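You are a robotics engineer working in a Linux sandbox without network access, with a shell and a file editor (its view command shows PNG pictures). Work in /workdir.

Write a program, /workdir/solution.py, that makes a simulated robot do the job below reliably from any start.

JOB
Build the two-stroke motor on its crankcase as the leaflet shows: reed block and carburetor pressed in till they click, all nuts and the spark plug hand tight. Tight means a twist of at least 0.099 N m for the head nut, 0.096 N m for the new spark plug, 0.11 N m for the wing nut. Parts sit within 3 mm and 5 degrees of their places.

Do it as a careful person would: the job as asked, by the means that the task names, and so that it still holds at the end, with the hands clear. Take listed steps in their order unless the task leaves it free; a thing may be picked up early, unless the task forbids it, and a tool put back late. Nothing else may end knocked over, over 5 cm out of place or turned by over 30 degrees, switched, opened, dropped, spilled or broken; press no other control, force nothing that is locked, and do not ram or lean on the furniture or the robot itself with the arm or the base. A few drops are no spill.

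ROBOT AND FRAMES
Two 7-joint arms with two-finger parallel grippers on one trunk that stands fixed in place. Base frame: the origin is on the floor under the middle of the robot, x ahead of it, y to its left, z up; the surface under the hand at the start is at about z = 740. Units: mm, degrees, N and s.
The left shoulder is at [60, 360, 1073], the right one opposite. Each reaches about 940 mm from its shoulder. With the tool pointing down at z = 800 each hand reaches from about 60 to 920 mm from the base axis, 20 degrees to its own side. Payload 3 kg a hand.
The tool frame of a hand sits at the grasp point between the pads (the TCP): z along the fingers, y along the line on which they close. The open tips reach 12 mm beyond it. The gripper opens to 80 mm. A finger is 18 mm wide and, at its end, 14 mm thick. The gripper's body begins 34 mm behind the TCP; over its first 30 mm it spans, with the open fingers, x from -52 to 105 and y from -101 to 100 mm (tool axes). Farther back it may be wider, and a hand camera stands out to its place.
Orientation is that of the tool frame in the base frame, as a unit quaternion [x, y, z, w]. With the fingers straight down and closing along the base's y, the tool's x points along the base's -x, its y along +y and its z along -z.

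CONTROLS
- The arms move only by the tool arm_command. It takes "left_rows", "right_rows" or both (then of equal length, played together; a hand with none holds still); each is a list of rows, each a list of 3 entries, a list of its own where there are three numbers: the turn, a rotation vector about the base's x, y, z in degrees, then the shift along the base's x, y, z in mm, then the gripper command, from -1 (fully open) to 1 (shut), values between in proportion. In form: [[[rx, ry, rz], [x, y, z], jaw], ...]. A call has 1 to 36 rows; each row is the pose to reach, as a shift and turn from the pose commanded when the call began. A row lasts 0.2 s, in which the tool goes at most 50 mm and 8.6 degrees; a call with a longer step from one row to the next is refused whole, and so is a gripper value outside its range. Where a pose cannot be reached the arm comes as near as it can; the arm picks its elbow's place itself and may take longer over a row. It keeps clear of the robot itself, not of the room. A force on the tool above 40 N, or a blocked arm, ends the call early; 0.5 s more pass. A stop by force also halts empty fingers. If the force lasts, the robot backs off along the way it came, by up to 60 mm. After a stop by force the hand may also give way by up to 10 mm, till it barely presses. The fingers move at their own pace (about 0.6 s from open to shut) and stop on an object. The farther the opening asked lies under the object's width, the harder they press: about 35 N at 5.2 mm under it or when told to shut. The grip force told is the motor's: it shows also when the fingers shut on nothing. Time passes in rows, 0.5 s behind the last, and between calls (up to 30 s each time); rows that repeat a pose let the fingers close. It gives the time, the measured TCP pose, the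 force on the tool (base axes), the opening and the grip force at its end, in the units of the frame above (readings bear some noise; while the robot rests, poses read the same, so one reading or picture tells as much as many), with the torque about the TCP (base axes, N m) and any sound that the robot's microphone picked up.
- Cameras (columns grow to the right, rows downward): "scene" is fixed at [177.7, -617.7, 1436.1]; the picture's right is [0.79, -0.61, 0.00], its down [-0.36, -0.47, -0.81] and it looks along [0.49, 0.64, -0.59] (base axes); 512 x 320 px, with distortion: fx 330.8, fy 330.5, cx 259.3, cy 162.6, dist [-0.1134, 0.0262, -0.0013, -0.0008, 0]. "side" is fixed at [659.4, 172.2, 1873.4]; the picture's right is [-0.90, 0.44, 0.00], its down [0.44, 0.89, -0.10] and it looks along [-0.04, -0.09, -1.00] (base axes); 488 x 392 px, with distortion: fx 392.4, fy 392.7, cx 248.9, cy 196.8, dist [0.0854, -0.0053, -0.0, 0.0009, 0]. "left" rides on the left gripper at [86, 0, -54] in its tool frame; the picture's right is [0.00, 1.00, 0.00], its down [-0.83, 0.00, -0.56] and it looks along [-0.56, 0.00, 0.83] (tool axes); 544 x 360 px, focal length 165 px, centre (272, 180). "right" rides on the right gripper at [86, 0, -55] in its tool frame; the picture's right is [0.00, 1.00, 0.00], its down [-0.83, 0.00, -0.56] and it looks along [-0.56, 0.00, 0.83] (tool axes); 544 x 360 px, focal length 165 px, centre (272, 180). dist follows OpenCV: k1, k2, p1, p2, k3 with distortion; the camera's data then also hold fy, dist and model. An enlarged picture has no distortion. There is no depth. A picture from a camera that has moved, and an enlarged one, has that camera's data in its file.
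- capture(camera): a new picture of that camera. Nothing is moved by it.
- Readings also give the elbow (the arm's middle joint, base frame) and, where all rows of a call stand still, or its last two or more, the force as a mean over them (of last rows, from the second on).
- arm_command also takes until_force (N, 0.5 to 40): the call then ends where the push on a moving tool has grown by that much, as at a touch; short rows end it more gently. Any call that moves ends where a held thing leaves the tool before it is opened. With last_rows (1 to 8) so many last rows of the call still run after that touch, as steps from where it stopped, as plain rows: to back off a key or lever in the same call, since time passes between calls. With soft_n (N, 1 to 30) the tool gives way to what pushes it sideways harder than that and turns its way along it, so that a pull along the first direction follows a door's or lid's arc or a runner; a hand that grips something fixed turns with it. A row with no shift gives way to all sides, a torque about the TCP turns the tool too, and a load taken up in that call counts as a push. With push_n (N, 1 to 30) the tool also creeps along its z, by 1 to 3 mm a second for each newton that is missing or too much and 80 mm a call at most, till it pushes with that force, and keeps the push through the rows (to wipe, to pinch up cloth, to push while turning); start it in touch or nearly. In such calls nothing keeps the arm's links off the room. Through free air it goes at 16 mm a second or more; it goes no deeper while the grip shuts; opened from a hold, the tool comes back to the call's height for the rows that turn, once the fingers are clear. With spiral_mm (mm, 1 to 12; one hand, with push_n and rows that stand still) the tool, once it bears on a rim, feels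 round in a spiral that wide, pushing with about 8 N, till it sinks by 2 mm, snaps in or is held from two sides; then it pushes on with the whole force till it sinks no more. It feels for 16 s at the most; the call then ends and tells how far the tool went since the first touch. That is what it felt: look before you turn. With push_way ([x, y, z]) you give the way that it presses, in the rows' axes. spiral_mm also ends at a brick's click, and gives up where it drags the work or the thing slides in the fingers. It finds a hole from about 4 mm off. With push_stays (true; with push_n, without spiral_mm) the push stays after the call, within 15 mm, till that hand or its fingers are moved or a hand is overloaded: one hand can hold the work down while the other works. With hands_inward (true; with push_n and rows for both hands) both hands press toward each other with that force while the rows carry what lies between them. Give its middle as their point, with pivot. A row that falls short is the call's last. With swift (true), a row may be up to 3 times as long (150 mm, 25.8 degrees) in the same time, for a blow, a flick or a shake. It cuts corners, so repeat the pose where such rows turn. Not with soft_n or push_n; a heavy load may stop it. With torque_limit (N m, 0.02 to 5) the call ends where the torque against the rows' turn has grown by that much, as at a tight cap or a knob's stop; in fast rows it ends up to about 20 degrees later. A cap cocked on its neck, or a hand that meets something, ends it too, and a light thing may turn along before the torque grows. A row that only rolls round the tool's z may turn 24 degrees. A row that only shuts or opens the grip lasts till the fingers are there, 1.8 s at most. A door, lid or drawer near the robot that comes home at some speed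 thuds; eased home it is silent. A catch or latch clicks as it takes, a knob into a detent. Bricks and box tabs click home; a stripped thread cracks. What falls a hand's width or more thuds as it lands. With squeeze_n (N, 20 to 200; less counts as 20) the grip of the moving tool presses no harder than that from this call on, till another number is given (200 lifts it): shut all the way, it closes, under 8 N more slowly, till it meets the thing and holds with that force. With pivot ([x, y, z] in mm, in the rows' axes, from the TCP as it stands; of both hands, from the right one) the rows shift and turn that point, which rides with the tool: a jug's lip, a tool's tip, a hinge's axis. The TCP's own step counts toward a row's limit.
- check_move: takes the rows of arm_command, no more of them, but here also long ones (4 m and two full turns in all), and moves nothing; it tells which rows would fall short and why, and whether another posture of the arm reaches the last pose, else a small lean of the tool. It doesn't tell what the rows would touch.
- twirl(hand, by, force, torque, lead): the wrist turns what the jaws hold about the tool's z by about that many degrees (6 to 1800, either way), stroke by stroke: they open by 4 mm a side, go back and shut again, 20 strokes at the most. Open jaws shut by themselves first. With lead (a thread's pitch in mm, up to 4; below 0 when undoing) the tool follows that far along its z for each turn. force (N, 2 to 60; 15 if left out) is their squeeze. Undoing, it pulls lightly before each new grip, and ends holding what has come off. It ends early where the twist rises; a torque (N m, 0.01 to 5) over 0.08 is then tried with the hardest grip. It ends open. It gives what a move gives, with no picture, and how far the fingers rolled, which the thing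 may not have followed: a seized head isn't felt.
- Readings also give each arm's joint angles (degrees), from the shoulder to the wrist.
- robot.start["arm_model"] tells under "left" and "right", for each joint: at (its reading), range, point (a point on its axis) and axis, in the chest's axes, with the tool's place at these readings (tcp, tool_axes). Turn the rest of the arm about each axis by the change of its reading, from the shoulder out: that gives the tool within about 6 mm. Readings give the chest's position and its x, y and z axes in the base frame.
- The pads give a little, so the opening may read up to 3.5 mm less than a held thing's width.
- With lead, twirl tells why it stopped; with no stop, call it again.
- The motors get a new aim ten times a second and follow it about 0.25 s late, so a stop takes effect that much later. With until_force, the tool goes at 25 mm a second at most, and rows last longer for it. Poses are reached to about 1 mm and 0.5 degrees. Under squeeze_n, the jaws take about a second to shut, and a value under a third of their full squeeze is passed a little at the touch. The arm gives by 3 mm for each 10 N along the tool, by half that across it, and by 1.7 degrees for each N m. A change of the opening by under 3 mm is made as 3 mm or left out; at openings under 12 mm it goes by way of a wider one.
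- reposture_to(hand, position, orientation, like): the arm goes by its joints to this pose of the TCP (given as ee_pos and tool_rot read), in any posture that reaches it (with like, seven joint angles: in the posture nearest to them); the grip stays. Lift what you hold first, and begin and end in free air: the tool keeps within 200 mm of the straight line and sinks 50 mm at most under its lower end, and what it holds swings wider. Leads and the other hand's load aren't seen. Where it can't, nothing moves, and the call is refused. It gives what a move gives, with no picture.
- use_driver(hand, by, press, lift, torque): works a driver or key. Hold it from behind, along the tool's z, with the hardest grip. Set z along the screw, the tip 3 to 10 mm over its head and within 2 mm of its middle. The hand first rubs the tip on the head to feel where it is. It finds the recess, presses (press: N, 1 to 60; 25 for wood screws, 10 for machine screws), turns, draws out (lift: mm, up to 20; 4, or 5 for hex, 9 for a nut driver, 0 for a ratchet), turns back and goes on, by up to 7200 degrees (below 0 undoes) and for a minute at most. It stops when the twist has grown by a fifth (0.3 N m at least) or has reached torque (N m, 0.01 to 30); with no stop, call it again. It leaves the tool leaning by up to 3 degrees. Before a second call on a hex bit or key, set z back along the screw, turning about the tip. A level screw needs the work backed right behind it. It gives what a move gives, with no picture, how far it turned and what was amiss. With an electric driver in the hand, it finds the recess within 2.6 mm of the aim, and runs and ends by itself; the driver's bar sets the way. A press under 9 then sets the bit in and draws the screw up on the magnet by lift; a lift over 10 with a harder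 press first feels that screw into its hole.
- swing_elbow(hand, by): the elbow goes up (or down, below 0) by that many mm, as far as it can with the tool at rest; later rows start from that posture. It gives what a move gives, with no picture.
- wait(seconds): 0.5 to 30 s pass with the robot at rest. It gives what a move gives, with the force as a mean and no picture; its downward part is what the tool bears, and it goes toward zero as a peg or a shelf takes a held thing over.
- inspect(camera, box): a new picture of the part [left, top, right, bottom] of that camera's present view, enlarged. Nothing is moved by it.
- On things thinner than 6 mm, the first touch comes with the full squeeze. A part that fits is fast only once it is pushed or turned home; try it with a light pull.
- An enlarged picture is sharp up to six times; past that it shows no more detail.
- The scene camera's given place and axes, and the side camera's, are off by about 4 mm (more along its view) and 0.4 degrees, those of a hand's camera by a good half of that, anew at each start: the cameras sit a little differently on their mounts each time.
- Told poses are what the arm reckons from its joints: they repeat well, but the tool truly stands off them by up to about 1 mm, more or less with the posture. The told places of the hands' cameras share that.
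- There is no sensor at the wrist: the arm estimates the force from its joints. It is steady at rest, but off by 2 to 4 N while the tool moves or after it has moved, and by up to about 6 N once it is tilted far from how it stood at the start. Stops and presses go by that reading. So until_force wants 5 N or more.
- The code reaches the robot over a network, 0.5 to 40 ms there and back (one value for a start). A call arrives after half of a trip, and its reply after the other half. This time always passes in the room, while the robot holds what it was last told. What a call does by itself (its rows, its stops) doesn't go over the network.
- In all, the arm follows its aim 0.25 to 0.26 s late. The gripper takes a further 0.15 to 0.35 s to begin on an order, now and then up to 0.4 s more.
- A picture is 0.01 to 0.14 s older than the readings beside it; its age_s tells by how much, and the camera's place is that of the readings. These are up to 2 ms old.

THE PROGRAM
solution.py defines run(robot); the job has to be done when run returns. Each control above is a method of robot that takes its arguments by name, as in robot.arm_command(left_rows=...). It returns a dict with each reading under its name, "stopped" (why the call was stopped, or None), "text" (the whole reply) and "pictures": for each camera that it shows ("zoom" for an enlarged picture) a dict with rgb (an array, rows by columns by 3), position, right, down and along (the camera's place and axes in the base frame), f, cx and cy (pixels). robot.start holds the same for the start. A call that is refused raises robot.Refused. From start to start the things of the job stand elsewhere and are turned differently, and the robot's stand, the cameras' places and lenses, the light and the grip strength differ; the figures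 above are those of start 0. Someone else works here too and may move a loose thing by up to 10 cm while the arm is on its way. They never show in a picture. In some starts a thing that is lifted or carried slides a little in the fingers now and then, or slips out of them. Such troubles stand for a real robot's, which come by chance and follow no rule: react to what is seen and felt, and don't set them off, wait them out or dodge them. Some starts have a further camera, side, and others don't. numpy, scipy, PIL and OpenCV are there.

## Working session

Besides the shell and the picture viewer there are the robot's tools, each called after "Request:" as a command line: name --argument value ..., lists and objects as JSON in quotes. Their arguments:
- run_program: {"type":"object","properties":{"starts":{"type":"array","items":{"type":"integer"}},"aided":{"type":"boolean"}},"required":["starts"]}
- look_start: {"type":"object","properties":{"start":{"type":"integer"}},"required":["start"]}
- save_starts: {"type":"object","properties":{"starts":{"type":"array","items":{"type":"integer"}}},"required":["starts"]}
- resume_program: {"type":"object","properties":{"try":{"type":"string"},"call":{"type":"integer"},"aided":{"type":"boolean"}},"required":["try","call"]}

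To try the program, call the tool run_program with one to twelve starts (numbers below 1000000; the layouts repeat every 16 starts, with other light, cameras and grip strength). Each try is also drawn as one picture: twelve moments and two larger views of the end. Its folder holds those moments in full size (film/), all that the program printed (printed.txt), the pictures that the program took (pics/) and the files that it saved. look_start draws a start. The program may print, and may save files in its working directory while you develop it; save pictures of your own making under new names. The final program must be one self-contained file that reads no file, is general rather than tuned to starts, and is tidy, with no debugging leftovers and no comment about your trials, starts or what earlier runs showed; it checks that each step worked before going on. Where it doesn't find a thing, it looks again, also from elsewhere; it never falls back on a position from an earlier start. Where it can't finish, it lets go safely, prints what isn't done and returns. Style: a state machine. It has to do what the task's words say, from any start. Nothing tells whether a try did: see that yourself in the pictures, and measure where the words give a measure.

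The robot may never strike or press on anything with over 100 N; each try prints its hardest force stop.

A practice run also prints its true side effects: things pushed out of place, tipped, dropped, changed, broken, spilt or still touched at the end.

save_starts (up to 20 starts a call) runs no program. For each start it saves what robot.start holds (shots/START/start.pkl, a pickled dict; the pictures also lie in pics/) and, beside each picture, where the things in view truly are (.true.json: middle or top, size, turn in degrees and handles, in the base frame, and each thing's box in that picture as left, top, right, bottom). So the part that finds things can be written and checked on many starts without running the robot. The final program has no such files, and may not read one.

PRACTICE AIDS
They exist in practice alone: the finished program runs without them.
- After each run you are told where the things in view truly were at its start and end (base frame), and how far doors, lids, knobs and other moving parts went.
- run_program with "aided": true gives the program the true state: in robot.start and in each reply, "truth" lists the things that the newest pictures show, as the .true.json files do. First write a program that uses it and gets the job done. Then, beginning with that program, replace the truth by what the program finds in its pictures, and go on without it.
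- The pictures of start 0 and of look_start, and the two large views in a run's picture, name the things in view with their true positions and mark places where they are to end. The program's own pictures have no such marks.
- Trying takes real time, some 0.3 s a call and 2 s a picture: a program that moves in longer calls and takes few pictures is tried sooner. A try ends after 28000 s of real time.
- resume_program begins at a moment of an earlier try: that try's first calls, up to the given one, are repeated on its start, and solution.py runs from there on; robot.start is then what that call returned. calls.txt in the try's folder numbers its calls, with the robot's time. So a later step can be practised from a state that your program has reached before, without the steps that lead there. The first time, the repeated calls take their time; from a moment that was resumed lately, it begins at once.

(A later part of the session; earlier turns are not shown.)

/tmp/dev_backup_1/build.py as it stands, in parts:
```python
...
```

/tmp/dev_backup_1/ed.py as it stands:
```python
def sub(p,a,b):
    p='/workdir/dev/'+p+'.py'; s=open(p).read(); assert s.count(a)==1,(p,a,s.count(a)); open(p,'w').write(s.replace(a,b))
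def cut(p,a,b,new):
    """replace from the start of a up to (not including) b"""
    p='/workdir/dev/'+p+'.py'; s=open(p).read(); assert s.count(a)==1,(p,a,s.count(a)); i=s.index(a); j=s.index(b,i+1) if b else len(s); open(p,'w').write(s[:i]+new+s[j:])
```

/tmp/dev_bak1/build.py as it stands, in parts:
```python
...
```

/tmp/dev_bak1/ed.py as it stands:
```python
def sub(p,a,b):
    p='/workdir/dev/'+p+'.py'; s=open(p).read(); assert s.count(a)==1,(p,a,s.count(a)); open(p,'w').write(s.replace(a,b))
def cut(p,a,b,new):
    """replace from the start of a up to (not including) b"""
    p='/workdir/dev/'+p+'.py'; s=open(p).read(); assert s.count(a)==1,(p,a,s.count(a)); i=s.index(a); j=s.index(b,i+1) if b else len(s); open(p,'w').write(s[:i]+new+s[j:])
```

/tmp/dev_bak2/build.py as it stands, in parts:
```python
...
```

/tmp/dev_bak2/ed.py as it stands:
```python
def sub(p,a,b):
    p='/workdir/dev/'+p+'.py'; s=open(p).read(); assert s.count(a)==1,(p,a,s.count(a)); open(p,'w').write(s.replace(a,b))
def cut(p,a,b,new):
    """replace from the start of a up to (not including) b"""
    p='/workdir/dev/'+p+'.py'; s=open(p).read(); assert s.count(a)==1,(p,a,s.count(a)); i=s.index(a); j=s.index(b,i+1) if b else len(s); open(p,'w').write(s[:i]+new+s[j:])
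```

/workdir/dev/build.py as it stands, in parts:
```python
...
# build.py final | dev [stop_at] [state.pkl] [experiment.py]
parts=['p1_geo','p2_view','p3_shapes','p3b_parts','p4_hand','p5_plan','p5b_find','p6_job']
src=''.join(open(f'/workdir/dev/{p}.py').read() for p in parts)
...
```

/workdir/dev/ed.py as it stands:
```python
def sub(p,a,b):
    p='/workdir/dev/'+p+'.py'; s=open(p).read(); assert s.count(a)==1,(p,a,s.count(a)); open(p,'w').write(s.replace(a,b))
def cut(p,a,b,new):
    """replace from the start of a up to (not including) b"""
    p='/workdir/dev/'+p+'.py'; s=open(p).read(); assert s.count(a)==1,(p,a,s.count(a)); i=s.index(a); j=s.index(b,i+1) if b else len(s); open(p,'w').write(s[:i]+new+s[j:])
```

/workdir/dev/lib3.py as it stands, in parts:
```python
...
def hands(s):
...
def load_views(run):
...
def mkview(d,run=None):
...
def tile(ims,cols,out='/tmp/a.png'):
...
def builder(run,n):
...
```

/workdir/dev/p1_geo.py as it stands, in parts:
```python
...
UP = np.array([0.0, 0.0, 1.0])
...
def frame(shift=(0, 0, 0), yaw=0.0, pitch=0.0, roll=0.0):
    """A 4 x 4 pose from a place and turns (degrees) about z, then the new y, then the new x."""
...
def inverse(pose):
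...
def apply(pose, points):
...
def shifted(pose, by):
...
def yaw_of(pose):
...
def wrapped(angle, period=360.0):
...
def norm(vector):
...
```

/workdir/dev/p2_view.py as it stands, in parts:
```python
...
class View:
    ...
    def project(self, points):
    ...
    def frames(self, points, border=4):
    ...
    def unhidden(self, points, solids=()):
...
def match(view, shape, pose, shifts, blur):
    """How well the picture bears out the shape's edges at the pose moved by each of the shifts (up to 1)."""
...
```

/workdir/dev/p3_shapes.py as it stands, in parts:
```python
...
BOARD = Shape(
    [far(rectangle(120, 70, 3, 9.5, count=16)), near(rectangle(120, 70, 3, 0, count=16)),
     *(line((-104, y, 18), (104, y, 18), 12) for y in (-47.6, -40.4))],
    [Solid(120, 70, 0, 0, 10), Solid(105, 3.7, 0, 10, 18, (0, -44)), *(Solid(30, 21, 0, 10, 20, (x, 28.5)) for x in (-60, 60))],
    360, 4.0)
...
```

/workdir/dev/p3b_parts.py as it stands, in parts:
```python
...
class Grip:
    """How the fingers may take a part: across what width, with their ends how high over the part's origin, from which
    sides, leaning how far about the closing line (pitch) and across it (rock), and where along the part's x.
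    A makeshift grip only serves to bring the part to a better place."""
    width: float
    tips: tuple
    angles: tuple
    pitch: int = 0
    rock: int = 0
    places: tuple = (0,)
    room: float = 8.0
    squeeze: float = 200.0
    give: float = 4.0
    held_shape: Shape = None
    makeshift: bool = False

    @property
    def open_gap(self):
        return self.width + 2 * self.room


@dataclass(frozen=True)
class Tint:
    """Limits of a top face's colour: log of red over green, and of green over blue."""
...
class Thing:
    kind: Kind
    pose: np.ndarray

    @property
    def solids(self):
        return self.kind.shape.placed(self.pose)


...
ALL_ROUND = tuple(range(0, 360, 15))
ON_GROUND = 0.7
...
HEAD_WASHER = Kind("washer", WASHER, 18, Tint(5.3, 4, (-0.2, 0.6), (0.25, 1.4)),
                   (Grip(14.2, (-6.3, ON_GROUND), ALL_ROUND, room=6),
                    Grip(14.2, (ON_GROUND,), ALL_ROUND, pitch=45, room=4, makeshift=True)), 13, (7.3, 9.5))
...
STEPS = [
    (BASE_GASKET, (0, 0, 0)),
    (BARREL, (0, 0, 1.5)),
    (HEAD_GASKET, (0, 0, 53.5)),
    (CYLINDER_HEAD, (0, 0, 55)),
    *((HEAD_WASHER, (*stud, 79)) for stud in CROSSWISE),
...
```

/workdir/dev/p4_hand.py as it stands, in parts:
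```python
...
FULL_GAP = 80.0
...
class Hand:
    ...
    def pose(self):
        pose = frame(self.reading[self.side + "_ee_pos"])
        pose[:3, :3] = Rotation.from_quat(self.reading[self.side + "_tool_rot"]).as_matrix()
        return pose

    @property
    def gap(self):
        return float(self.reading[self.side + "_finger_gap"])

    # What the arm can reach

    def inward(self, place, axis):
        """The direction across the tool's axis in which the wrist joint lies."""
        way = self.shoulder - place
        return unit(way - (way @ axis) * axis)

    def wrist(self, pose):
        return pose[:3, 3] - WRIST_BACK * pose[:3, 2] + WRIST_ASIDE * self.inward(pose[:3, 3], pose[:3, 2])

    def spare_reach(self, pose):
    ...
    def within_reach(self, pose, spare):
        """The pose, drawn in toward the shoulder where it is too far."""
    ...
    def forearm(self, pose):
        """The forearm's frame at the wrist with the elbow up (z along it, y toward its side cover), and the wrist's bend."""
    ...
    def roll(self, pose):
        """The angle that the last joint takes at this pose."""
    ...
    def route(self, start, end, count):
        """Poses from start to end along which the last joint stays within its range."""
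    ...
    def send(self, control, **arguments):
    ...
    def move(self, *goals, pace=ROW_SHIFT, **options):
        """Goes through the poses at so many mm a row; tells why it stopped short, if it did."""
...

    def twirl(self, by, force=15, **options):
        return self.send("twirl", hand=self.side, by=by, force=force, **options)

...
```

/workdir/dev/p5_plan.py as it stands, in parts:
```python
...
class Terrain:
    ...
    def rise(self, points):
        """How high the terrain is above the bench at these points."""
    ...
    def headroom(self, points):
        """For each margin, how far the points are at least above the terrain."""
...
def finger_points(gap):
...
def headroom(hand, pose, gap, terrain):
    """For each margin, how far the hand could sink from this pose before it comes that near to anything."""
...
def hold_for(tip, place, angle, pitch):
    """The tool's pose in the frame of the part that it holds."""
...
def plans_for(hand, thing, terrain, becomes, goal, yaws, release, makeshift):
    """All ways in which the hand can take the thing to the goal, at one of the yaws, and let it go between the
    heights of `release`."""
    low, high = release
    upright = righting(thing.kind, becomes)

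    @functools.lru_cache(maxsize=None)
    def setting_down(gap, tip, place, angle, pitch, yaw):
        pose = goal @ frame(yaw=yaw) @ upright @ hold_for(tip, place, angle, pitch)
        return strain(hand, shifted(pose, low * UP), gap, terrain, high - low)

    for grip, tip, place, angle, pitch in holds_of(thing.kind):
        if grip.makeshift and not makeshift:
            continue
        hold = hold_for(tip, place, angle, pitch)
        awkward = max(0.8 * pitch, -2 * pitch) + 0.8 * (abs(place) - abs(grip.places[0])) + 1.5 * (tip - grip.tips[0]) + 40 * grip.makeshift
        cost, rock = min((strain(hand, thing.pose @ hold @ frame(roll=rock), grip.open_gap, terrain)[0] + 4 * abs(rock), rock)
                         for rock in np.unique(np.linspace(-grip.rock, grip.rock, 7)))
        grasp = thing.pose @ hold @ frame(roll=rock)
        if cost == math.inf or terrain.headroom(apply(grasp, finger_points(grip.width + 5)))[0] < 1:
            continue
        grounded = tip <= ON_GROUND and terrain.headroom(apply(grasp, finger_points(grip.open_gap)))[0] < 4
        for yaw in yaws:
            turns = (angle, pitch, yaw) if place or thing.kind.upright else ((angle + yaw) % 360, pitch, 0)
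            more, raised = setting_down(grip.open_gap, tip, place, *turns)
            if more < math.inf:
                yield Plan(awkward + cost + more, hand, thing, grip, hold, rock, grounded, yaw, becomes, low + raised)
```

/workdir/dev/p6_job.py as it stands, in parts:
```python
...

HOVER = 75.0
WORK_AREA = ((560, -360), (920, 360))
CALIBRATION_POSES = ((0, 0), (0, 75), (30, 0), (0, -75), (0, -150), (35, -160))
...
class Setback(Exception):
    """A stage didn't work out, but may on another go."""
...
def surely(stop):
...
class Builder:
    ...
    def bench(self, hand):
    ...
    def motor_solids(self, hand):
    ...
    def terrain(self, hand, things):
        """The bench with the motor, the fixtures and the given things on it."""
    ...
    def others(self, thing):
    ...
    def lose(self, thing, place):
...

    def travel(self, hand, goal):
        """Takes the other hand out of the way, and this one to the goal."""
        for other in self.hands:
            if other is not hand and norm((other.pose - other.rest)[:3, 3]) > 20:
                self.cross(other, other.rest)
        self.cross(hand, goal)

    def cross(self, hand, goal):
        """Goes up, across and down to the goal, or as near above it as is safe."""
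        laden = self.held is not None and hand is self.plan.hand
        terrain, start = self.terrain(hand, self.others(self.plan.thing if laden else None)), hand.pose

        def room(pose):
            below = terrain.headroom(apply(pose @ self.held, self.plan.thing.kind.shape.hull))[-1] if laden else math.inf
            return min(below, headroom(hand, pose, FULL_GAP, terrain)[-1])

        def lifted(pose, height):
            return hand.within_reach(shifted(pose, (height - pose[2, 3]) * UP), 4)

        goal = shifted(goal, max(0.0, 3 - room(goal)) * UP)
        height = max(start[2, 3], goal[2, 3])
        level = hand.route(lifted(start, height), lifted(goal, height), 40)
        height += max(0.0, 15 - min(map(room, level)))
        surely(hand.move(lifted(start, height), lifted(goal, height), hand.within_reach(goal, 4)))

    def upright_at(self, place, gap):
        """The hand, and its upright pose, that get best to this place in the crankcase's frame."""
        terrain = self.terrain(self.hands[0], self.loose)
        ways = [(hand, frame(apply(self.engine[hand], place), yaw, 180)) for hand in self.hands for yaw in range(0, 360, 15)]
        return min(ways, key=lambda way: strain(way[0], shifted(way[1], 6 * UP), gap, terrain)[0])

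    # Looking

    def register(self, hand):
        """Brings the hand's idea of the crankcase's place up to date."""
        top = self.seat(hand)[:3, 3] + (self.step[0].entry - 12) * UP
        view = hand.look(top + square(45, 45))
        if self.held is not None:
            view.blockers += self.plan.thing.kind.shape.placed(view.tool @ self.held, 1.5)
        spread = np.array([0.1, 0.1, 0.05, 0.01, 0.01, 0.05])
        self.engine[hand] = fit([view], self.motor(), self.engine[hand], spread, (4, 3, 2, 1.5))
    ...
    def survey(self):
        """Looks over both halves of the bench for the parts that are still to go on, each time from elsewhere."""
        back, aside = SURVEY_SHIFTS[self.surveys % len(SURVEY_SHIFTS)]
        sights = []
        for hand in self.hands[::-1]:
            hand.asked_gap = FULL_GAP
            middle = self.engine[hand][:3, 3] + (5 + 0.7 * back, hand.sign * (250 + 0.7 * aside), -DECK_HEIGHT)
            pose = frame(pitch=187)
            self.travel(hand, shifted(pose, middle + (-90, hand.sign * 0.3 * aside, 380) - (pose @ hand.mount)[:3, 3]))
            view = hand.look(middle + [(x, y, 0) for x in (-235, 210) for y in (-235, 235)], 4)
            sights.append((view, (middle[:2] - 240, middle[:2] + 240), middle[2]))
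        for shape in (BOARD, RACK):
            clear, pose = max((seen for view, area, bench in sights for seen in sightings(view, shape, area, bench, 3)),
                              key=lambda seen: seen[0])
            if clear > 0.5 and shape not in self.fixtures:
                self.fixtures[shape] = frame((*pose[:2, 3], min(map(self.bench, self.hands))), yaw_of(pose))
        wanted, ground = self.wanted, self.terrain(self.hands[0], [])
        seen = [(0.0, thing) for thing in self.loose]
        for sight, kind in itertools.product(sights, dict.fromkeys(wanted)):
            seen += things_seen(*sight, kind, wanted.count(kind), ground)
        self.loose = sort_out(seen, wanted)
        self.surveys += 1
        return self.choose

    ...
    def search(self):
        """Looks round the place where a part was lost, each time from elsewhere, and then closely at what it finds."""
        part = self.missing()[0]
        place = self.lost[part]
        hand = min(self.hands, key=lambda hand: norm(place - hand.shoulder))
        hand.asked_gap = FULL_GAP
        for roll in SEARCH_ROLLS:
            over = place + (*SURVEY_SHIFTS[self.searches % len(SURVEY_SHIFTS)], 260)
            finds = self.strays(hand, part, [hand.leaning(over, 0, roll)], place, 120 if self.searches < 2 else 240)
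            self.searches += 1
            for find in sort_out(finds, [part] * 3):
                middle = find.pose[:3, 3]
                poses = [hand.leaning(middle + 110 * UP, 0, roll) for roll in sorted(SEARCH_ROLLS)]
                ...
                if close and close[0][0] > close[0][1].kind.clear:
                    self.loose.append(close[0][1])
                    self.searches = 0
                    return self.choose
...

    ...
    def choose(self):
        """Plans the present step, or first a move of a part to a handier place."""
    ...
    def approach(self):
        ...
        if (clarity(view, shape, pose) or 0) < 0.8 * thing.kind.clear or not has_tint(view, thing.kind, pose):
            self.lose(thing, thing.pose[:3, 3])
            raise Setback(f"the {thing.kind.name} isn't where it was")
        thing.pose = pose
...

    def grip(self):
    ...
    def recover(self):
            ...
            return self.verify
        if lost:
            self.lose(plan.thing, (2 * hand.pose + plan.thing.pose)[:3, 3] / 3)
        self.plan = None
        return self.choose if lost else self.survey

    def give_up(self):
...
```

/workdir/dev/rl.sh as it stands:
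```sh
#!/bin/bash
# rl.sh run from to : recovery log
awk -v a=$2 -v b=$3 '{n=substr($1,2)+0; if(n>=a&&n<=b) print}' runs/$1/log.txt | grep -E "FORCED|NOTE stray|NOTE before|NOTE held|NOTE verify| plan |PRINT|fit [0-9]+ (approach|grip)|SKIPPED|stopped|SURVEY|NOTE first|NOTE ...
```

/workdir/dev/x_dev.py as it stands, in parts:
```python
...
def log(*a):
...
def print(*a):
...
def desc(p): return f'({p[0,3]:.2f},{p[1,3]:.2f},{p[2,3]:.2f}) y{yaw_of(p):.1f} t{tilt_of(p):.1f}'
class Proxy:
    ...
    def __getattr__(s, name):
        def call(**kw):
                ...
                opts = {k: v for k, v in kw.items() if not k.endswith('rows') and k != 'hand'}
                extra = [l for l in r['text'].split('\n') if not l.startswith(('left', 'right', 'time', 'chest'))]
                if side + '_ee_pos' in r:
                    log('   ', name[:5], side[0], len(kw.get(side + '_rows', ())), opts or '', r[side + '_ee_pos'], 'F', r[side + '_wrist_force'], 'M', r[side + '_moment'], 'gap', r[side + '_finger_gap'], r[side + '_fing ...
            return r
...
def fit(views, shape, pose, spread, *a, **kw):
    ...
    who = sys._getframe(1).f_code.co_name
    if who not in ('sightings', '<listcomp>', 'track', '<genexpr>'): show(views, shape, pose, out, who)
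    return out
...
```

```bash
cd /workdir; grep -v 'arm_c' runs/052_start0/log.txt | cut -c1-420
```

```text
[45] rest (390.20,-330.60,1113.00) y-174.8 t180.0 spare 372.7 roll 0 bend 71 [-2.2, -41.5, 6.1, 149.9, 4.3, 71.5, -4.2] ["right joints allow a turn about the tool's z of: [180.0, -270.0]"]
[45] goal (878.36,-142.61,880.84) y-2.1 t155.0 35.60800462597808 -159.2698511946252
[45] top (878.36,-142.61,1113.00) y-2.1 t155.0 10.125424606034471 -161.78839127018318
[46] k0 None (460.20,-303.50,1112.90) y-148.4 t176.5 spare 331.5 roll -24 bend 63 [4.0, -29.2, 3.9, 142.2, 1.4, 63.5, -24.7] ["right joints allow a turn about the tool's z of: [190.0, -240.0]"]
[47] k4 None (530.00,-276.60,1113.10) y-123.3 t172.9 spare 285.7 roll -46 bend 57 [8.4, -17.6, 2.0, 133.2, -1.1, 57.5, -45.6] ["right joints allow a turn about the tool's z of: [170.0, -170.0]"]
[48] k8 None (599.30,-249.70,1113.30) y-98.8 t169.4 spare 235.6 roll -69 bend 54 [11.2, -6.5, 1.0, 122.6, -3.1, 53.7, -67.2] ["right joints allow a turn about the tool's z of: [180.0, -140.0]"]
[49] k12 None (668.90,-223.70,1114.10) y-75.2 t166.0 spare 181.8 roll -93 bend 52 [11.9, 4.6, 1.6, 110.4, -4.9, 51.6, -89.2] ["right joints allow a turn about the tool's z of: [200.0, -120.0]"]
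[50] k16 None (739.10,-196.10,1112.20) y-51.6 t162.2 spare 127.2 roll -116 bend 51 [11.3, 16.2, 3.6, 96.2, -8.0, 50.8, -111.0] ["right joints allow a turn about the tool's z of: [240.0, -100.0]"]
[51] k20 None (807.60,-169.20,1113.30) y-27.6 t158.3 spare 71.2 roll -139 bend 52 [10.5, 29.2, 6.6, 78.0, -12.2, 52.8, -132.6] ["right joints allow a turn about the tool's z of: [270.0, -80.0]"]
[52] k24 None (878.10,-142.40,1113.80) y-2.4 t155.3 spare 9.3 roll -162 bend 62 [12.0, 49.9, 9.2, 44.7, -16.4, 62.7, -156.6] ["right joints allow a turn about the tool's z of: [290.0, -50.0]"]
[53] down None (878.60,-142.80,880.90) y-2.4 t154.7 spare 36.1 roll -159 bend 34 [11.3, 59.2, 6.8, 62.2, -21.6, 36.0, -149.1] ["right joints allow a turn about the tool's z of: [300.0, -70.0]"]
[55] rest None (390.20,-329.60,1112.40) y-175.0 t179.8 spare 373.9 roll 0 bend 71 [5.7, -41.5, -0.4, 150.2, -0.3, 71.1, 0.5] ["right joints allow a turn about the tool's z of: [180.0, -270.0]"]
[56]     repos r 0 {'position': [390.144, -329.776, 1113.0], 'orientation': [-0.045314421171941274, 0.9989727740203193, 0.0, 0.0], 'like': [9.0, -0.2, 4.9, 109.7, 0.0, 70.5, 13.9]} [390.4, -329.9, 1112.5] F [-0.2, -1.7, 0.8] M [0.06, 0.18, 0.24] gap 80.0 0.0 t 90.8 
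[56] repost None (390.40,-329.90,1112.50) y-175.0 t179.9 spare 373.3 roll 0 bend 71 [4.9, -41.4, 0.3, 150.1, 0.2, 71.1, -0.1] []
[56] [[-164.0, 164.0], [-99.0, 99.0], [-164.0, 164.0], [6.0, 174.0], [-164.0, 164.0], [-33.0, 179.0], [-209.0, 119.0]]
[56] END 12
```

```bash
cd /workdir; cat > /tmp/e5.py <<'EOF'

def EXPERIMENT(self):
    h=self.hands[1]
    def say(tag): log(tag, desc(h.pose), 'spare', round(h.spare_reach(h.pose),1), 'roll', round(h.roll(h.pose)), 'bend', round(h.forearm(h.pose)[1]), h.reading['right_joint angles'], [l for l in h.reading['text'].split('\n') if not re.match(r'(left|right)_|time|chest|right joints allow',l)])
    for spare,y,yaw in ((6,-142,-2),(4,-142,-2),(2,-142,-2),(4,-142,-40),(4,-60,20),(-4,-142,-2)):
        self.cross(h,h.rest); say('rest')
        thing=frame((920,y,764.66),yaw)
        hold=hold_for(26.5,0,180,25)
        goal=shifted(thing@hold,75*UP)
        top=h.within_reach(shifted(goal,(1113-goal[2,3])*UP),spare)
        log('top',desc(top),h.spare_reach(top),h.roll(top))
        r=h.move(top); say(f'top {r}')
        r=h.move(h.within_reach(shifted(top,-150*UP),8)); say(f'down {r}')
        if r:
            p=h.within_reach(h.pose,30); j=list(h.reading['right_joint angles']); j[3]=60
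            r=h.send('reposture_to',hand='right',position=p[:3,3].tolist(),orientation=Rotation.from_matrix(p[:3,:3]).as_quat().tolist(),like=j); say(f'repost {r}')
    return None
EOF
python dev/build.py dev 99 runs/048_start0/state_43.pkl /tmp/e5.py
```

```text
2035 lines
```

Request:
resume_program --try "048_start0" --call 43

```text
start 0: the program ran to its end; ended at 151 s after 28 calls; force stops 0; side effects: none; picture: runs/053_start0/film.png
truly, at the start (base frame, mm): base gasket middle [676.0, 365.0, 761.0], turned -98.0 degrees; finned cylinder middle [785.0, 240.0, 766.0], turned -101.0 degrees; head gasket middle [659.0, 246.0, 761.0], turned -98.0 degrees; cylinder head middle [776.0, 393.0, 754.0], turned -99.0 degrees; head washer middle [607.0, 390.0, 760.0], turned -98.0 degrees; head washer middle [599.0, 340.0, 760.0], turned -98.0 degrees; head washer middle [592.0, 291.0, 760.0], turned -98.0 degrees; head washer middle [585.0, 241.0, 760.0], turned -98.0 degrees; filter dish middle [754.0, -153.0, 745.0], turned -104.0 degrees; pleated filter middle [804.0, -238.0, 754.0], turned -108.0 degrees; filter cover middle [721.0, -350.0, 745.0], turned -101.0 degrees; head nut middle [603.0, -137.0, 746.0], turned -53.0 degrees; head nut middle [674.0, -187.0, 746.0], turned -42.0 degrees; head nut middle [648.0, -97.0, 746.0], turned -31.0 degrees; head nut middle [614.0, -288.0, 746.0], turned -33.0 degrees; new spark plug middle [929.0, -164.0, 789.0], turned -106.0 degrees
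truly, at the end (base frame, mm): base gasket middle [676.0, 365.0, 761.0], turned -98.0 degrees; finned cylinder middle [785.0, 240.0, 766.0], turned -101.0 degrees; head gasket middle [659.0, 246.0, 761.0], turned -98.0 degrees; cylinder head middle [776.0, 393.0, 754.0], turned -99.0 degrees; head washer middle [607.0, 390.0, 760.0], turned -98.0 degrees; head washer middle [599.0, 340.0, 760.0], turned -98.0 degrees; head washer middle [592.0, 291.0, 760.0], turned -98.0 degrees; head washer middle [585.0, 241.0, 760.0], turned -98.0 degrees; filter dish middle [754.0, -153.0, 745.0], turned -104.0 degrees; pleated filter middle [804.0, -238.0, 754.0], turned -108.0 degrees; filter cover middle [721.0, -350.0, 745.0], turned -101.0 degrees; head nut middle [603.0, -137.0, 746.0], turned -53.0 degrees; head nut middle [674.0, -187.0, 746.0], turned -42.0 degrees; head nut middle [648.0, -97.0, 746.0], turned -31.0 degrees; head nut middle [614.0, -288.0, 746.0], turned -33.0 degrees; new spark plug middle [929.0, -164.0, 789.0], turned -106.0 degrees
```

```bash
cd /workdir; grep -v 'arm_c' runs/053_start0/log.txt | cut -c1-420
```

```text
[45] rest (390.20,-330.60,1113.00) y-174.8 t180.0 spare 372.7 roll 0 bend 71 [-2.2, -41.5, 6.1, 149.9, 4.3, 71.5, -4.2] []
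[45] top (885.10,-150.84,1113.00) y-2.0 t155.0 6.159497375469982 -162.58536132378558
[47] top None (884.60,-151.60,1114.10) y-2.0 t155.0 spare 6.3 roll -163 bend 63 [11.8, 51.9, 8.8, 41.1, -16.1, 63.9, -158.1] []
[48] down None (885.30,-151.50,963.90) y-2.1 t154.8 spare 31.6 roll -161 bend 42 [10.4, 53.6, 7.8, 60.2, -19.0, 43.5, -152.9] []
[50] rest (389.90,-329.40,1112.60) y-174.7 t179.9 spare 373.5 roll 0 bend 71 [-1.4, -41.6, 5.6, 150.1, 3.9, 71.3, -3.7] []
[50] top (885.10,-150.84,1113.00) y-2.0 t155.0 6.159497375469982 -162.58536132378558
[52] top None (884.60,-151.30,1114.80) y-2.1 t155.2 spare 5.7 roll -163 bend 63 [12.1, 52.3, 8.3, 40.4, -15.4, 64.4, -158.3] []
[53] down None (885.30,-150.70,963.10) y-2.1 t154.6 spare 32.1 roll -161 bend 41 [10.8, 53.4, 7.3, 60.6, -18.6, 43.0, -152.9] []
[55] rest (390.20,-329.90,1112.70) y-174.8 t179.7 spare 372.4 roll 0 bend 71 [-0.9, -41.4, 5.3, 149.9, 3.4, 71.5, -3.3] []
[55] top (888.01,-150.10,1113.00) y-2.0 t155.0 3.271191694932895 -162.58407856944953
[57] top None (888.00,-149.90,1112.90) y-2.0 t154.7 spare 4.2 roll -163 bend 64 [12.5, 53.5, 7.8, 38.5, -15.3, 64.5, -158.4] []
[58] down None (888.20,-150.20,962.50) y-2.0 t154.9 spare 28.2 roll -161 bend 43 [11.1, 54.6, 7.1, 58.5, -18.2, 44.2, -153.4] []
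[60] rest (389.90,-329.20,1113.10) y-175.0 t179.6 spare 371.8 roll 0 bend 72 [-0.6, -41.4, 5.1, 149.9, 3.3, 71.6, -3.0] []
[60] top (853.11,-158.94,1113.00) y-40.0 t155.0 4.216585587345094 -124.16968352861437
[61] top None (852.70,-158.60,1112.40) y-39.9 t155.1 spare 3.9 roll -124 bend 76 [15.7, 52.5, 8.4, 37.6, -28.7, 78.4, -116.9] []
[62] down None (852.90,-159.00,963.90) y-40.1 t154.9 spare 32.6 roll -120 bend 54 [13.8, 51.8, 7.2, 60.1, -31.8, 58.3, -107.6] []
[63] rest (389.80,-330.20,1113.30) y-175.0 t179.7 spare 373.6 roll 0 bend 71 [-0.4, -41.6, 4.6, 150.1, 3.3, 71.3, -3.1] []
[63] top (869.01,-77.78,1113.00) y20.0 t155.0 4.2006565194735686 -180.84190708667677
[65] top None (868.50,-77.70,1113.70) y20.5 t154.8 spare 5.2 roll -181 bend 62 [15.5, 53.1, 8.9, 39.6, -7.5, 62.5, -179.2] []
[66] down None (869.20,-78.40,962.40) y20.3 t154.8 spare 29.5 roll -181 bend 41 [13.7, 54.5, 9.1, 59.5, -9.4, 41.4, -177.2] []
[68] rest (389.90,-329.40,1112.60) y-175.0 t179.9 spare 372.7 roll 0 bend 71 [-0.8, -41.4, 5.1, 149.9, 3.6, 71.5, -3.1] []
[68] top (893.83,-148.63,1113.00) y-2.0 t155.0 -2.508152659638654 -162.5815393690668
[70] top None (890.40,-149.50,1114.20) y-3.1 t154.9 spare 1.0 roll -162 bend 67 [13.3, 58.5, 7.6, 29.3, -14.8, 68.8, -158.6] ['right hand out of reach, approached as far as the arm can: row 1 (row 1: the arm is stretched; short by 4.0 mm and 1.0 degrees)']
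[71] down None (894.30,-149.20,961.60) y-2.1 t155.0 spare 21.9 roll -161 bend 44 [11.2, 56.8, 7.3, 54.7, -17.9, 45.9, -154.1] []
[71] END 38
```

```bash
cd /workdir; python - <<'EOF'
exec(open('/workdir/dev/ed.py').read())
sub('x_dev',"extra = [l for l in r['text'].split('\\n') if not l.startswith(('left', 'right', 'time', 'chest'))]","extra = [l for l in r['text'].split('\\n') if not re.match(r'(left|right)(_| joints allow)|time|chest|stops so far', l)]\n                if 'reach' in r['text']: extra.append(str(r[side + '_joint angles']))")
sub('x_dev',"('sightings', '<listcomp>'","('sightings', 'stray_poses', '<listcomp>'")
EOF
cat > /tmp/e5.py <<'EOF'

def EXPERIMENT(self):
    h=self.hands[1]
    def say(tag): log(tag, desc(h.pose), 'spare', round(h.spare_reach(h.pose),1), 'roll', round(h.roll(h.pose)), 'bend', round(h.forearm(h.pose)[1]), h.reading['right_joint angles'], h.reading['right_elbow'], [l for l in h.reading['text'].split('\n') if not re.match(r'(left|right)_|time|chest|right joints allow',l)])
    say('now'); log(h.shoulder)
    self.choose()
    try: self.travel(h,shifted(self.plan.grasp,75*UP))
    except Setback as why: log('FAIL',why)
    say('after')
    r=h.move(h.rest); say(f'rest {r}')
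    if r:
        p=h.within_reach(h.pose,30); j=list(h.reading['right_joint angles']); j[3]=60
        r=h.send('reposture_to',hand='right',position=p[:3,3].tolist(),orientation=Rotation.from_matrix(p[:3,:3]).as_quat().tolist(),like=j); say(f'repost {r}')
        r=h.move(h.rest); say(f'rest {r}')
    return None
_all=list(STEPS); _first=[0,1,2,3,4,5,8,9,12]
STEPS[:]=[_all[i] for i in _first]+[s for i,s in enumerate(_all) if i not in _first]
EOF
python dev/build.py dev 99 runs/051_start9/state_867.pkl /tmp/e5.py
```

```text
2036 lines
```

Request:
resume_program --try "051_start9" --call 867

```text
start 9: the program ran to its end; ended at 1685 s after 5 calls; force stops 4, the hardest at 40 N; side effects: ts nut2 on the floor; picture: runs/054_start9/film.png
truly, at the start (base frame, mm): base gasket middle [713.0, 374.0, 761.0], turned -95.0 degrees; finned cylinder middle [829.0, 232.0, 766.0], turned -103.0 degrees; head gasket middle [703.0, 254.0, 761.0], turned -95.0 degrees; cylinder head middle [819.0, 400.0, 754.0], turned -106.0 degrees; head washer middle [642.0, 395.0, 760.0], turned -95.0 degrees; filter dish middle [751.0, -133.0, 745.0], turned -104.0 degrees; pleated filter middle [791.0, -213.0, 754.0], turned -89.0 degrees; filter cover middle [778.0, -375.0, 745.0], turned -108.0 degrees; head nut middle [574.0, -88.0, 746.0], turned -113.0 degrees; head nut middle [613.0, -68.0, 746.0], turned -50.0 degrees; head nut middle [583.0, -207.0, 746.0], turned -42.0 degrees; head nut middle [632.0, -186.0, 746.0], turned -34.0 degrees; new spark plug middle [878.0, -142.0, 789.0], turned -92.0 degrees; reed block middle [876.0, -208.0, 766.0], turned -92.0 degrees; small carburetor middle [872.0, -294.0, 804.0], turned -92.0 degrees;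 wing nut middle [553.0, -334.0, 749.0], turned -82.0 degrees
truly, at the end (base frame, mm): base gasket middle [735.0, 80.0, 821.0], turned 90.0 degrees; finned cylinder middle [735.0, 88.0, 848.0], turned -90.0 degrees; head gasket middle [735.0, 80.0, 874.0], turned -90.0 degrees; cylinder head middle [735.0, 80.0, 889.0], turned 90.0 degrees; head washer middle [534.0, 0.0, 742.0], turned 176.0 degrees; head washer middle [715.0, 107.0, 901.0], turned -80.0 degrees; filter dish middle [751.0, -133.0, 745.0], turned -104.0 degrees; pleated filter middle [791.0, -213.0, 754.0], turned -89.0 degrees; filter cover middle [778.0, -375.0, 745.0], turned -108.0 degrees; head nut middle [606.0, 46.0, 747.0], turned 59.0 degrees; head nut middle [715.0, 107.0, 909.0], turned -90.0 degrees; head nut middle [-1155.0, 25.0, 6.0], turned -117.0 degrees; head nut middle [632.0, -186.0, 746.0], turned -34.0 degrees; new spark plug middle [878.0, -142.0, 789.0], turned -92.0 degrees; reed block middle [876.0, -208.0, 766.0], turned -92.0 degrees; small carburetor middle [872.0, -294.0, 804.0], turned -92.0 degrees
```

```bash
cd /workdir; cat runs/054_start9/log.txt | cut -c1-520
```

```text
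[868] now (390.10,-329.80,1113.10) y-174.8 t179.7 spare 372.3 roll 0 bend 71 [135.2, 55.0, -141.1, 147.9, 31.5, 81.8, -30.3] [-60.9, -167.0, 1307.1] ['stops so far: 4, the hardest at 40 N']
[868] [  60.1 -360.  1073.1]
[868] CHOOSE spark plug 8
[868]   plan right 25 (878.36,-142.61,764.66) y-2.1 t0.0 hold (0.00,0.00,41.18) y180.0 t25.0 rock 0.0 yaw 60 rel 0.0 spot False spark plug -> spark plug 10.9  
[869]     arm_c l 22  [389.9, 330.2, 1112.7] F [0.5, 0.5, -0.5] M [-0.11, 0.08, 0.19] gap 79.6 0.0 t 1673.4 
[870]     arm_c r 24  [858.3, -150.4, 1112.3] F [-2.6, 0.0, 1.3] M [0.24, -0.4, 0.13] gap 80.0 0.1 t 1679.2 
[871]     arm_c r 7  [861.4, -148.6, 1113.4] F [-2.2, -2.0, -0.8] M [0.33, -0.5, 0.18] gap 80.0 0.1 t 1680.0 right hand out of reach, approached as far as the arm can: row 1 (row 1: joint 1 at its end (1 is at the shoulder); short by 18.0 mm and 6.0 degrees) [163.8, -70.3, -91.1, 52.5, -89.0, 82.2, -134.9]
[871] FAIL the arm fell short
[871] after (861.40,-148.60,1113.40) y-8.3 t155.6 spare 25.1 roll -156 bend 57 [163.8, -70.3, -91.1, 52.5, -89.0, 82.2, -134.9] [368.9, -363.7, 1178.0] ['right hand out of reach, approached as far as the arm can: row 1 (row 1: joint 1 at its end (1 is at the shoulder); short by 18.0 mm and 6.0 degrees)', 'stops so far: 4, the hardest at 40 N']
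[872]     arm_c r 23  [390.4, -330.1, 1112.7] F [-1.1, -0.3, 0.2] M [0.45, -0.18, 0.12] gap 80.0 0.1 t 1685.2 
[872] rest None (390.40,-330.10,1112.70) y-175.2 t179.6 spare 374.0 roll 0 bend 71 [74.7, -71.5, -48.1, 145.8, -45.2, 95.0, 45.0] [45.0, -648.1, 1225.0] ['stops so far: 4, the hardest at 40 N']
[872] END 71
```

```bash
cd /workdir; cat > /tmp/t30.py <<'EOF'
exec(open('/workdir/dev/lib3.py').read())
for run,n in (('051_start9',43),('051_start0',43),('051_start6',43)):
    import glob,os
    n=sorted(int(f.split('_')[-1][:-4]) for f in glob.glob(f'/workdir/runs/{run}/state_*.pkl'))[0]
    b=builder(run,n); B=b.fixtures[BOARD]
    for th in [t for t in b.loose if t.kind is HEAD_WASHER]:
        T=b.terrain(b.hands[0],b.others(th)); loc=(inverse(B)@th.pose)[:3,3]; out=[]
        for a in ALL_ROUND[:12]:
            g=th.pose@hold_for(-6.3,0,a,0)
            r=[T.headroom(apply(g,finger_points(w)))[0] for w in (26.2,19.2)]
            if r[0]>0: out.append((round(wrapped(yaw_of(g)-yaw_of(B),180)),np.round(r,1).tolist()))
        print(run,loc,out)
EOF
python /tmp/t30.py; grep -h " plan " runs/051_start9/log.txt | grep washer | cut -c1-200; grep -h " plan " runs/046_start*/log.txt | grep -E "14.2|washer" | head -5 | cut -c1-200
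```

```text
051_start9 [ 25.33 -44.01  18.92] [(-25, [2.6, -5.4]), (-10, [2.6, 2.6]), (5, [2.6, 2.6]), (20, [2.6, 2.6])]
051_start9 [ 75.09 -43.9   18.92] [(-25, [2.6, -5.4]), (-10, [2.6, 2.6]), (5, [2.6, 2.6]), (20, [2.6, -5.4])]
051_start9 [-25.09 -44.08  18.92] [(-25, [2.6, -5.4]), (-10, [2.6, 2.6]), (5, [2.6, 2.6]), (20, [2.6, -5.4])]
051_start9 [-74.76 -44.29  18.92] [(-25, [2.6, -5.4]), (-10, [2.6, 2.6]), (5, [2.6, 2.6]), (20, [2.6, -5.4])]
051_start0 [ 25.33 -44.14  18.61] [(-22, [2.3, -5.7]), (-7, [2.3, 2.3]), (8, [2.3, 2.3]), (23, [2.3, -5.7])]
051_start0 [-24.75 -44.38  18.61] [(-22, [2.3, -5.7]), (-7, [2.3, 2.3]), (8, [2.3, 2.3]), (23, [2.3, -5.7])]
051_start0 [ 75.05 -43.94  18.61] [(-22, [2.3, -5.7]), (-7, [2.3, 2.3]), (8, [2.3, 2.3]), (23, [2.3, -5.7])]
051_start0 [-74.72 -44.22  18.61] [(-22, [2.3, -5.7]), (-7, [2.3, 2.3]), (8, [2.3, 2.3]), (23, [2.3, -5.7])]
051_start6 [ 25.03 -43.83  18.  ] [(-30, [1.7, -6.3]), (-15, [1.7, 1.7]), (0, [1.7, 1.7]), (15, [1.7, 1.7]), (30, [1.7, -6.3])]
051_start6 [-25.08 -44.35  18.  ] [(-30, [1.7, -6.3]), (-15, [1.7, 1.7]), (0, [1.7, 1.7]), (15, [1.7, 1.7]), (30, [1.7, -6.3])]
051_start6 [-74.93 -44.19  18.  ] [(-30, [1.7, -6.3]), (-15, [1.7, 1.7]), (0, [1.7, 1.7]), (15, [1.7, 1.7]), (30, [1.7, -6.3])]
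051_start6 [ 75.06 -43.84  18.  ] [(-30, [1.7, -6.3]), (-15, [1.7, 1.7]), (0, [1.7, 1.7]), (15, [1.7, 1.7]), (30, [1.7, -6.3])]
[226]   plan left 14 (638.75,345.61,757.58) y-0.0 t0.0 hold (0.00,0.00,12.70) y0.0 t0.0 rock 0.0 yaw 60 rel 7.3 spot False washer -> washer 14.2 grounded 
[256]   plan left 14 (642.46,395.14,757.58) y0.0 t0.0 hold (0.00,0.00,12.70) y0.0 t0.0 rock 0.0 yaw 60 rel 7.3 spot False washer -> washer 14.2 grounded 
[280]   plan left 14 (642.76,395.25,757.86) y0.0 t0.0 hold (0.00,0.00,12.70) y0.0 t0.0 rock 0.0 yaw 60 rel 7.3 spot False washer -> washer 14.2 grounded 
[311]   plan left 12 (662.62,284.91,757.86) y0.0 t0.0 hold (0.00,0.00,5.70) y0.0 t0.0 rock 0.0 yaw 60 rel 7.3 spot False washer -> washer 14.2 grounded 
[337]   plan left 14 (630.46,247.37,757.86) y-0.0 t0.0 hold (0.00,0.00,12.70) y-15.0 t0.0 rock 0.0 yaw 75 rel 7.3 spot False washer -> washer 14.2 grounded 
[348]   plan left 12 (664.79,280.08,757.86) y0.0 t0.0 hold (0.00,0.00,5.70) y-15.0 t0.0 rock 0.0 yaw 90 rel 7.3 spot False washer -> washer 14.2 grounded 
[374]   plan left 14 (643.66,397.28,757.86) y0.0 t0.0 hold (0.00,0.00,12.70) y0.0 t0.0 rock 0.0 yaw 75 rel 7.3 spot False washer -> washer 14.2 grounded 
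[404]   plan left 14 (630.91,247.29,757.86) y-0.0 t0.0 hold (0.00,0.00,12.70) y-15.0 t0.0 rock 0.0 yaw 90 rel 7.3 spot False washer -> washer 14.2 grounded 
[791]   plan left 107 (687.31,230.86,757.67) y0.0 t0.0 hold (0.00,0.00,15.55) y45.0 t45.0 rock 0.0 yaw 15 rel 0.0 spot (535.91,0.00,739.67) y-90.0 t0.0 washer -> washer 14.2 grounded makeshift
[128]   plan left 13 (615.39,259.15,758.14) y-0.0 t0.0 hold (0.00,0.00,5.70) y-75.0 t0.0 rock 0.0 yaw 135 rel 7.3 spot False washer 14.2
[148]   plan left 14 (603.76,307.81,758.16) y-0.0 t0.0 hold (0.00,0.00,5.70) y-75.0 t0.0 rock 0.0 yaw 150 rel 7.3 spot False washer 14.2
[168]   plan left 14 (592.53,356.59,758.22) y0.0 t0.0 hold (0.00,0.00,5.70) y-75.0 t0.0 rock 0.0 yaw 180 rel 7.3 spot False washer 14.2
[188]   plan left 14 (581.23,405.26,758.23) y-0.0 t0.0 hold (0.00,0.00,5.70) y-75.0 t0.0 rock 0.0 yaw 180 rel 7.3 spot False washer 14.2
[215]   NOTE before [-0.11 -0.12 14.25] plan [ 0.  0. 14.]
```

```bash
cd /workdir; python - <<'EOF'
exec(open('/workdir/dev/ed.py').read())
sub('p5_plan',"""        awkward = max(0.8 * pitch, -2 * pitch) + 0.8 * (abs(place) - abs(grip.places[0])) + 1.5 * (tip - grip.tips[0]) + 40 * grip.makeshift
""","""        awkward = max(0.8 * pitch, -2 * pitch) + 0.8 * (abs(place) - abs(grip.places[0])) + 1.5 * (tip - grip.tips[0])
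        awkward += 30 * (tip == ON_GROUND) + 40 * grip.makeshift
""")
sub('p5_plan',"grounded = tip <= ON_GROUND and","grounded = tip == ON_GROUND and")
cut('p6_job',"    def travel(self, hand, goal):","    def upright_at(",'''    def travel(self, hand, goal):
        """Takes the other hand out of the way, and this one to the goal."""
        for other in self.hands:
            if other is not hand and norm((other.pose - other.rest)[:3, 3]) > 20:
                self.retire(other)
        if hand.askew:
            self.retire(hand)
        self.cross(hand, goal)

    def retire(self, hand):
        """Takes the hand to its rest, and there puts the arm back in its usual posture if it has drifted from it."""
        try:
            self.cross(hand, hand.rest)
        finally:
            if hand.askew and hand.pose[2, 3] > self.bench(hand) + CRUISE:
                hand.straighten()

    def cross(self, hand, goal):
        """Goes up, across and down to the goal, or as near above it as is safe."""
        laden = self.held is not None and hand is self.plan.hand
        terrain, start = self.terrain(hand, self.others(self.plan.thing if laden else None)), hand.pose

        def room(pose):
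            below = terrain.headroom(apply(pose @ self.held, self.plan.thing.kind.shape.hull))[-1] if laden else math.inf
            return min(below, headroom(hand, pose, FULL_GAP, terrain)[-1])

        def lifted(pose, height):
            return hand.within_reach(shifted(pose, max(0.0, height - pose[2, 3]) * UP), 5)

        for _ in range(3):
            goal = lifted(goal, goal[2, 3] + 3 - room(hand.within_reach(goal, 5)))
        height = max(goal[2, 3], min(start[2, 3], terrain.bench + CRUISE))
        for _ in range(4):
            lack = 15 - min(map(room, hand.route(lifted(start, height), lifted(goal, height), 40)))
            if lack < 1:
                break
            height += lack
        surely(hand.move(lifted(start, height), lifted(goal, height), goal))

''')
sub('p6_job',"HOVER = 75.0\n","HOVER, CRUISE = 75.0, 260.0\n")
sub('p4_hand',"""    # What the arm can reach
""",'''    @property
    def askew(self):
        """Whether the upper arm has rolled far from its usual posture, in which the elbow is up."""
        return abs(self.reading[self.side + "_joint angles"][2]) > 45

    # What the arm can reach
''')
sub('p4_hand',"""    def twirl(self, by""",'''    def straighten(self):
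        self.send("reposture_to", hand=self.side, position=self.rest[:3, 3].tolist(),
                  orientation=Rotation.from_matrix(self.rest[:3, :3]).as_quat().tolist(),
                  like=list(self.robot.start[self.side + "_joint angles"]))

    def twirl(self, by''')
sub('x_dev',"'t', r['time'], ' '.join(extra)[:400])","'t', r['time'], 'q', [round(q) for q in r[side + '_joint angles'][:5:2]], ' '.join(extra)[:400])")
sub('p3b_parts',"""    kind: Kind
    pose: np.ndarray

""","""    kind: Kind
    pose: np.ndarray
    seen_closely: bool = False

""")
sub('p6_job',"seen = [(0.0, thing) for thing in self.loose]","seen = [(float(thing.seen_closely), thing) for thing in self.loose]")
sub('p6_job',"self.loose.append(close[0][1])","self.loose.append(replace(close[0][1], seen_closely=True))")
sub('p6_job',"if clear > 0.5 and shape not in self.fixtures:","if clear > 0.5 and norm((pose - self.fixtures.get(shape, pose))[:2, 3]) < 110:")
sub('p6_job',"""            self.lose(thing, thing.pose[:3, 3])
            raise Setback(f"the {thing.kind.name} isn't where it was")""","""            raise Setback(f"the {thing.kind.name} isn't where it was")""")
sub('p6_job',"""        if lost:
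            self.lose(plan.thing, (2 * hand.pose + plan.thing.pose)[:3, 3] / 3)
        self.plan = None
        return self.choose if lost else self.survey
""","""        astray = lost or plan.thing.kind.part in self.lost
        self.lose(plan.thing, (2 * hand.pose + plan.thing.pose)[:3, 3] / 3 if lost else plan.thing.pose[:3, 3])
        self.plan = None
        return self.choose if astray else self.survey
""")
EOF
grep -h "PRINT" runs/04[2-6]_start*/log.txt | sed -E 's/^\[[0-9]+\] PRINT //' | sort | uniq -c | sort -rn | cut -c1-150 | head -30; dev/rl.sh 051_start0 540 700 | cut -c1-220 | head -40
```

```text
     11 The motor is built.
      5 reed block: the grip missed it
      4 head nut: the head nut isn't where it was
      3 head nut: it doesn't find its way in
      2 wing nut: stopped in row 4 (right hand): the force on the tool changed by as much as was asked; the commanded pose now lies on the row's line,
      2 washer: no hand can get at it
      2 head nut: stopped in row 2 (left hand): the force on the tool passed its limit at 40 N (the readings are from after the stop); the commanded p
      2 head nut: stopped in row 10 (left hand): the held thing left the tool; the commanded pose is now the measured one
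      2 head nut: it isn't between the fingers
      1 wing nut: the wing nut isn't where it was
      1 wing nut: it isn't seen on its stud
      1 washer: stopped in row 11 (left hand): the held thing left the tool; the commanded pose is now the measured one
      1 pleated filter: stopped in row 10 (right hand): the held thing left the tool; the commanded pose is now the measured one
      1 head nut: stopped in row 3 (left hand): the held thing left the tool; the commanded pose is now the measured one
      1 head nut: no hand can get at it
      1 filter dish: it isn't between the fingers
      1 cylinder: stopped in row 4 (left hand): the held thing left the tool; the commanded pose is now the measured one
      1 cylinder: it isn't down on its seat
      1 cylinder head: stopped in row 3 (left hand): the held thing left the tool; the commanded pose is now the measured one
      1 cylinder head: stopped in row 10 (left hand): the held thing left the tool; the commanded pose is now the measured one
      1 carb [0.12 0.   0.17] [ 0.03 -0.01  0.95] 0.6647468999067226
      1 Traceback (most recent call last):
      1 Not done: wing nut
      1 Not done: washer, washer, washer, washer, head nut, head nut, head nut, head nut, spark plug, reed block, carburetor, filter dish, pleated fil
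      1 Not done: washer, head nut, head nut, head nut, head nut, spark plug, reed block, carburetor, filter dish, pleated filter, filter cover, wing 
      1 Not done: head nut, head nut, spark plug, reed block, carburetor, filter dish, pleated filter, filter cover, wing nut
[541] NOTE first down to 6.82 False
[545] NOTE verify [-0.21 -0.05 0.23] [0.24 -0.14 -0. ] 0.41
[545] plan left 0 (602.42,-135.93,739.63) y-22.8 hold (0.00,0.00,14.00) y-30.0 rock 0.0 yaw 90 rel 0.0 spot False head nut -> head nut 13 
[547] fit 399 approach NUT (603.09,-136.31,739.64) y-24.1 moved [0. 0.28 0. -0. -0. -1.28] [0.8]
[551] fit 400 grip NUT (603.21,-136.52,740.01) y-23.7 moved [0.12 -0.21 0.37 0. 0. 0.4 ] [0.79]
[552] arm_c l 1 {'squeeze_n': 200.0} [602.8, -136.3, 754.0] gap 14.1 34.7 t 1037.3 stops so far: 1, the hardest at 40 N
[552] NOTE before [-0.51 0.15 13.88] plan [0. 0. 14.]
[554] NOTE held [-0.52 -0.02 13.98] slid [-0. -0.02 0.1 ] [-0.1 0.22 -0.11] 0.73
[559] FORCED DROP head nut [719.5 9.6 960.1]
[559] PRINT head nut: dropped on purpose
[581] NOTE stray (650.83,-89.98,752.88) y-2.6 []
[601] NOTE stray (675.32,-180.45,752.88) y-10.9 []
[608] NOTE stray (618.92,-276.76,752.88) y-8.6 []
[615] NOTE stray (897.39,-10.36,753.04) y91.0 []
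[615] PRINT head nut: the head nut isn't in sight
[617] SURVEY head nut 6
[652] NOTE stray (780.69,-230.62,768.18) y-155.7 []
[659] NOTE stray (647.92,-88.97,752.88) y-178.3 []
[691] NOTE stray (671.87,-177.01,752.88) y-10.7 []
[698] NOTE stray (647.11,-89.17,752.88) y1.5 []
[698] PRINT head nut: the head nut isn't in sight
[700] SURVEY head nut 6
```

```bash
cd /workdir; cat > /tmp/t31.py <<'EOF'
exec(open('/workdir/dev/lib3.py').read())
run='051_start0'; L=load_views('/workdir/runs/'+run); b=builder(run,545); h=b.hands[0]
ims=[]
for n in L:
    if 560<n<700:
        v=mkview(L[n][3]); p=np.array([707,-6,826.]); px=v.project(p)
        if v.frames(p[None])[0] and v.size[0]>1200:
            hid=not v.unhidden(p[None]+[0,0,6])[0]; hid2=not v.unhidden(p[None]+[0,0,6],b.motor_solids(h))[0]
            im=cv2.getRectSubPix(np.ascontiguousarray(v.rgb[:,:,::-1].astype(np.uint8)),(200,200),tuple(map(float,px))); im=cv2.resize(im,None,fx=1.5,fy=1.5)
            cv2.putText(im,f'{n} {hid} {hid2}',(5,20),0,.6,(0,0,255),2); ims.append(im); print(n,v.size,L[n][0],desc(L[n][1]))
tile(ims,4)
g=b.terrain(h,b.loose); print(g.rise(np.array([[707,-6,0],[707,-16,0],[717,-6,0],[697,-6,0]])), desc(b.engine[h]))
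EOF
python /tmp/t31.py
```

```text
594 [2176 1080] right (750.53,-128.92,998.52) y118.5 t179.9
646 [2176 1080] right (718.65,76.36,998.61) y-146.4 t179.9
670 [1632 1080] right (601.54,-139.23,998.73) y-27.6 t179.9
684 [2176 1080] right (681.28,-38.96,998.94) y127.2 t179.9
[80.44 80.44 80.46  6.43] (735.76,80.69,818.89) y-90.1 t0.1
```

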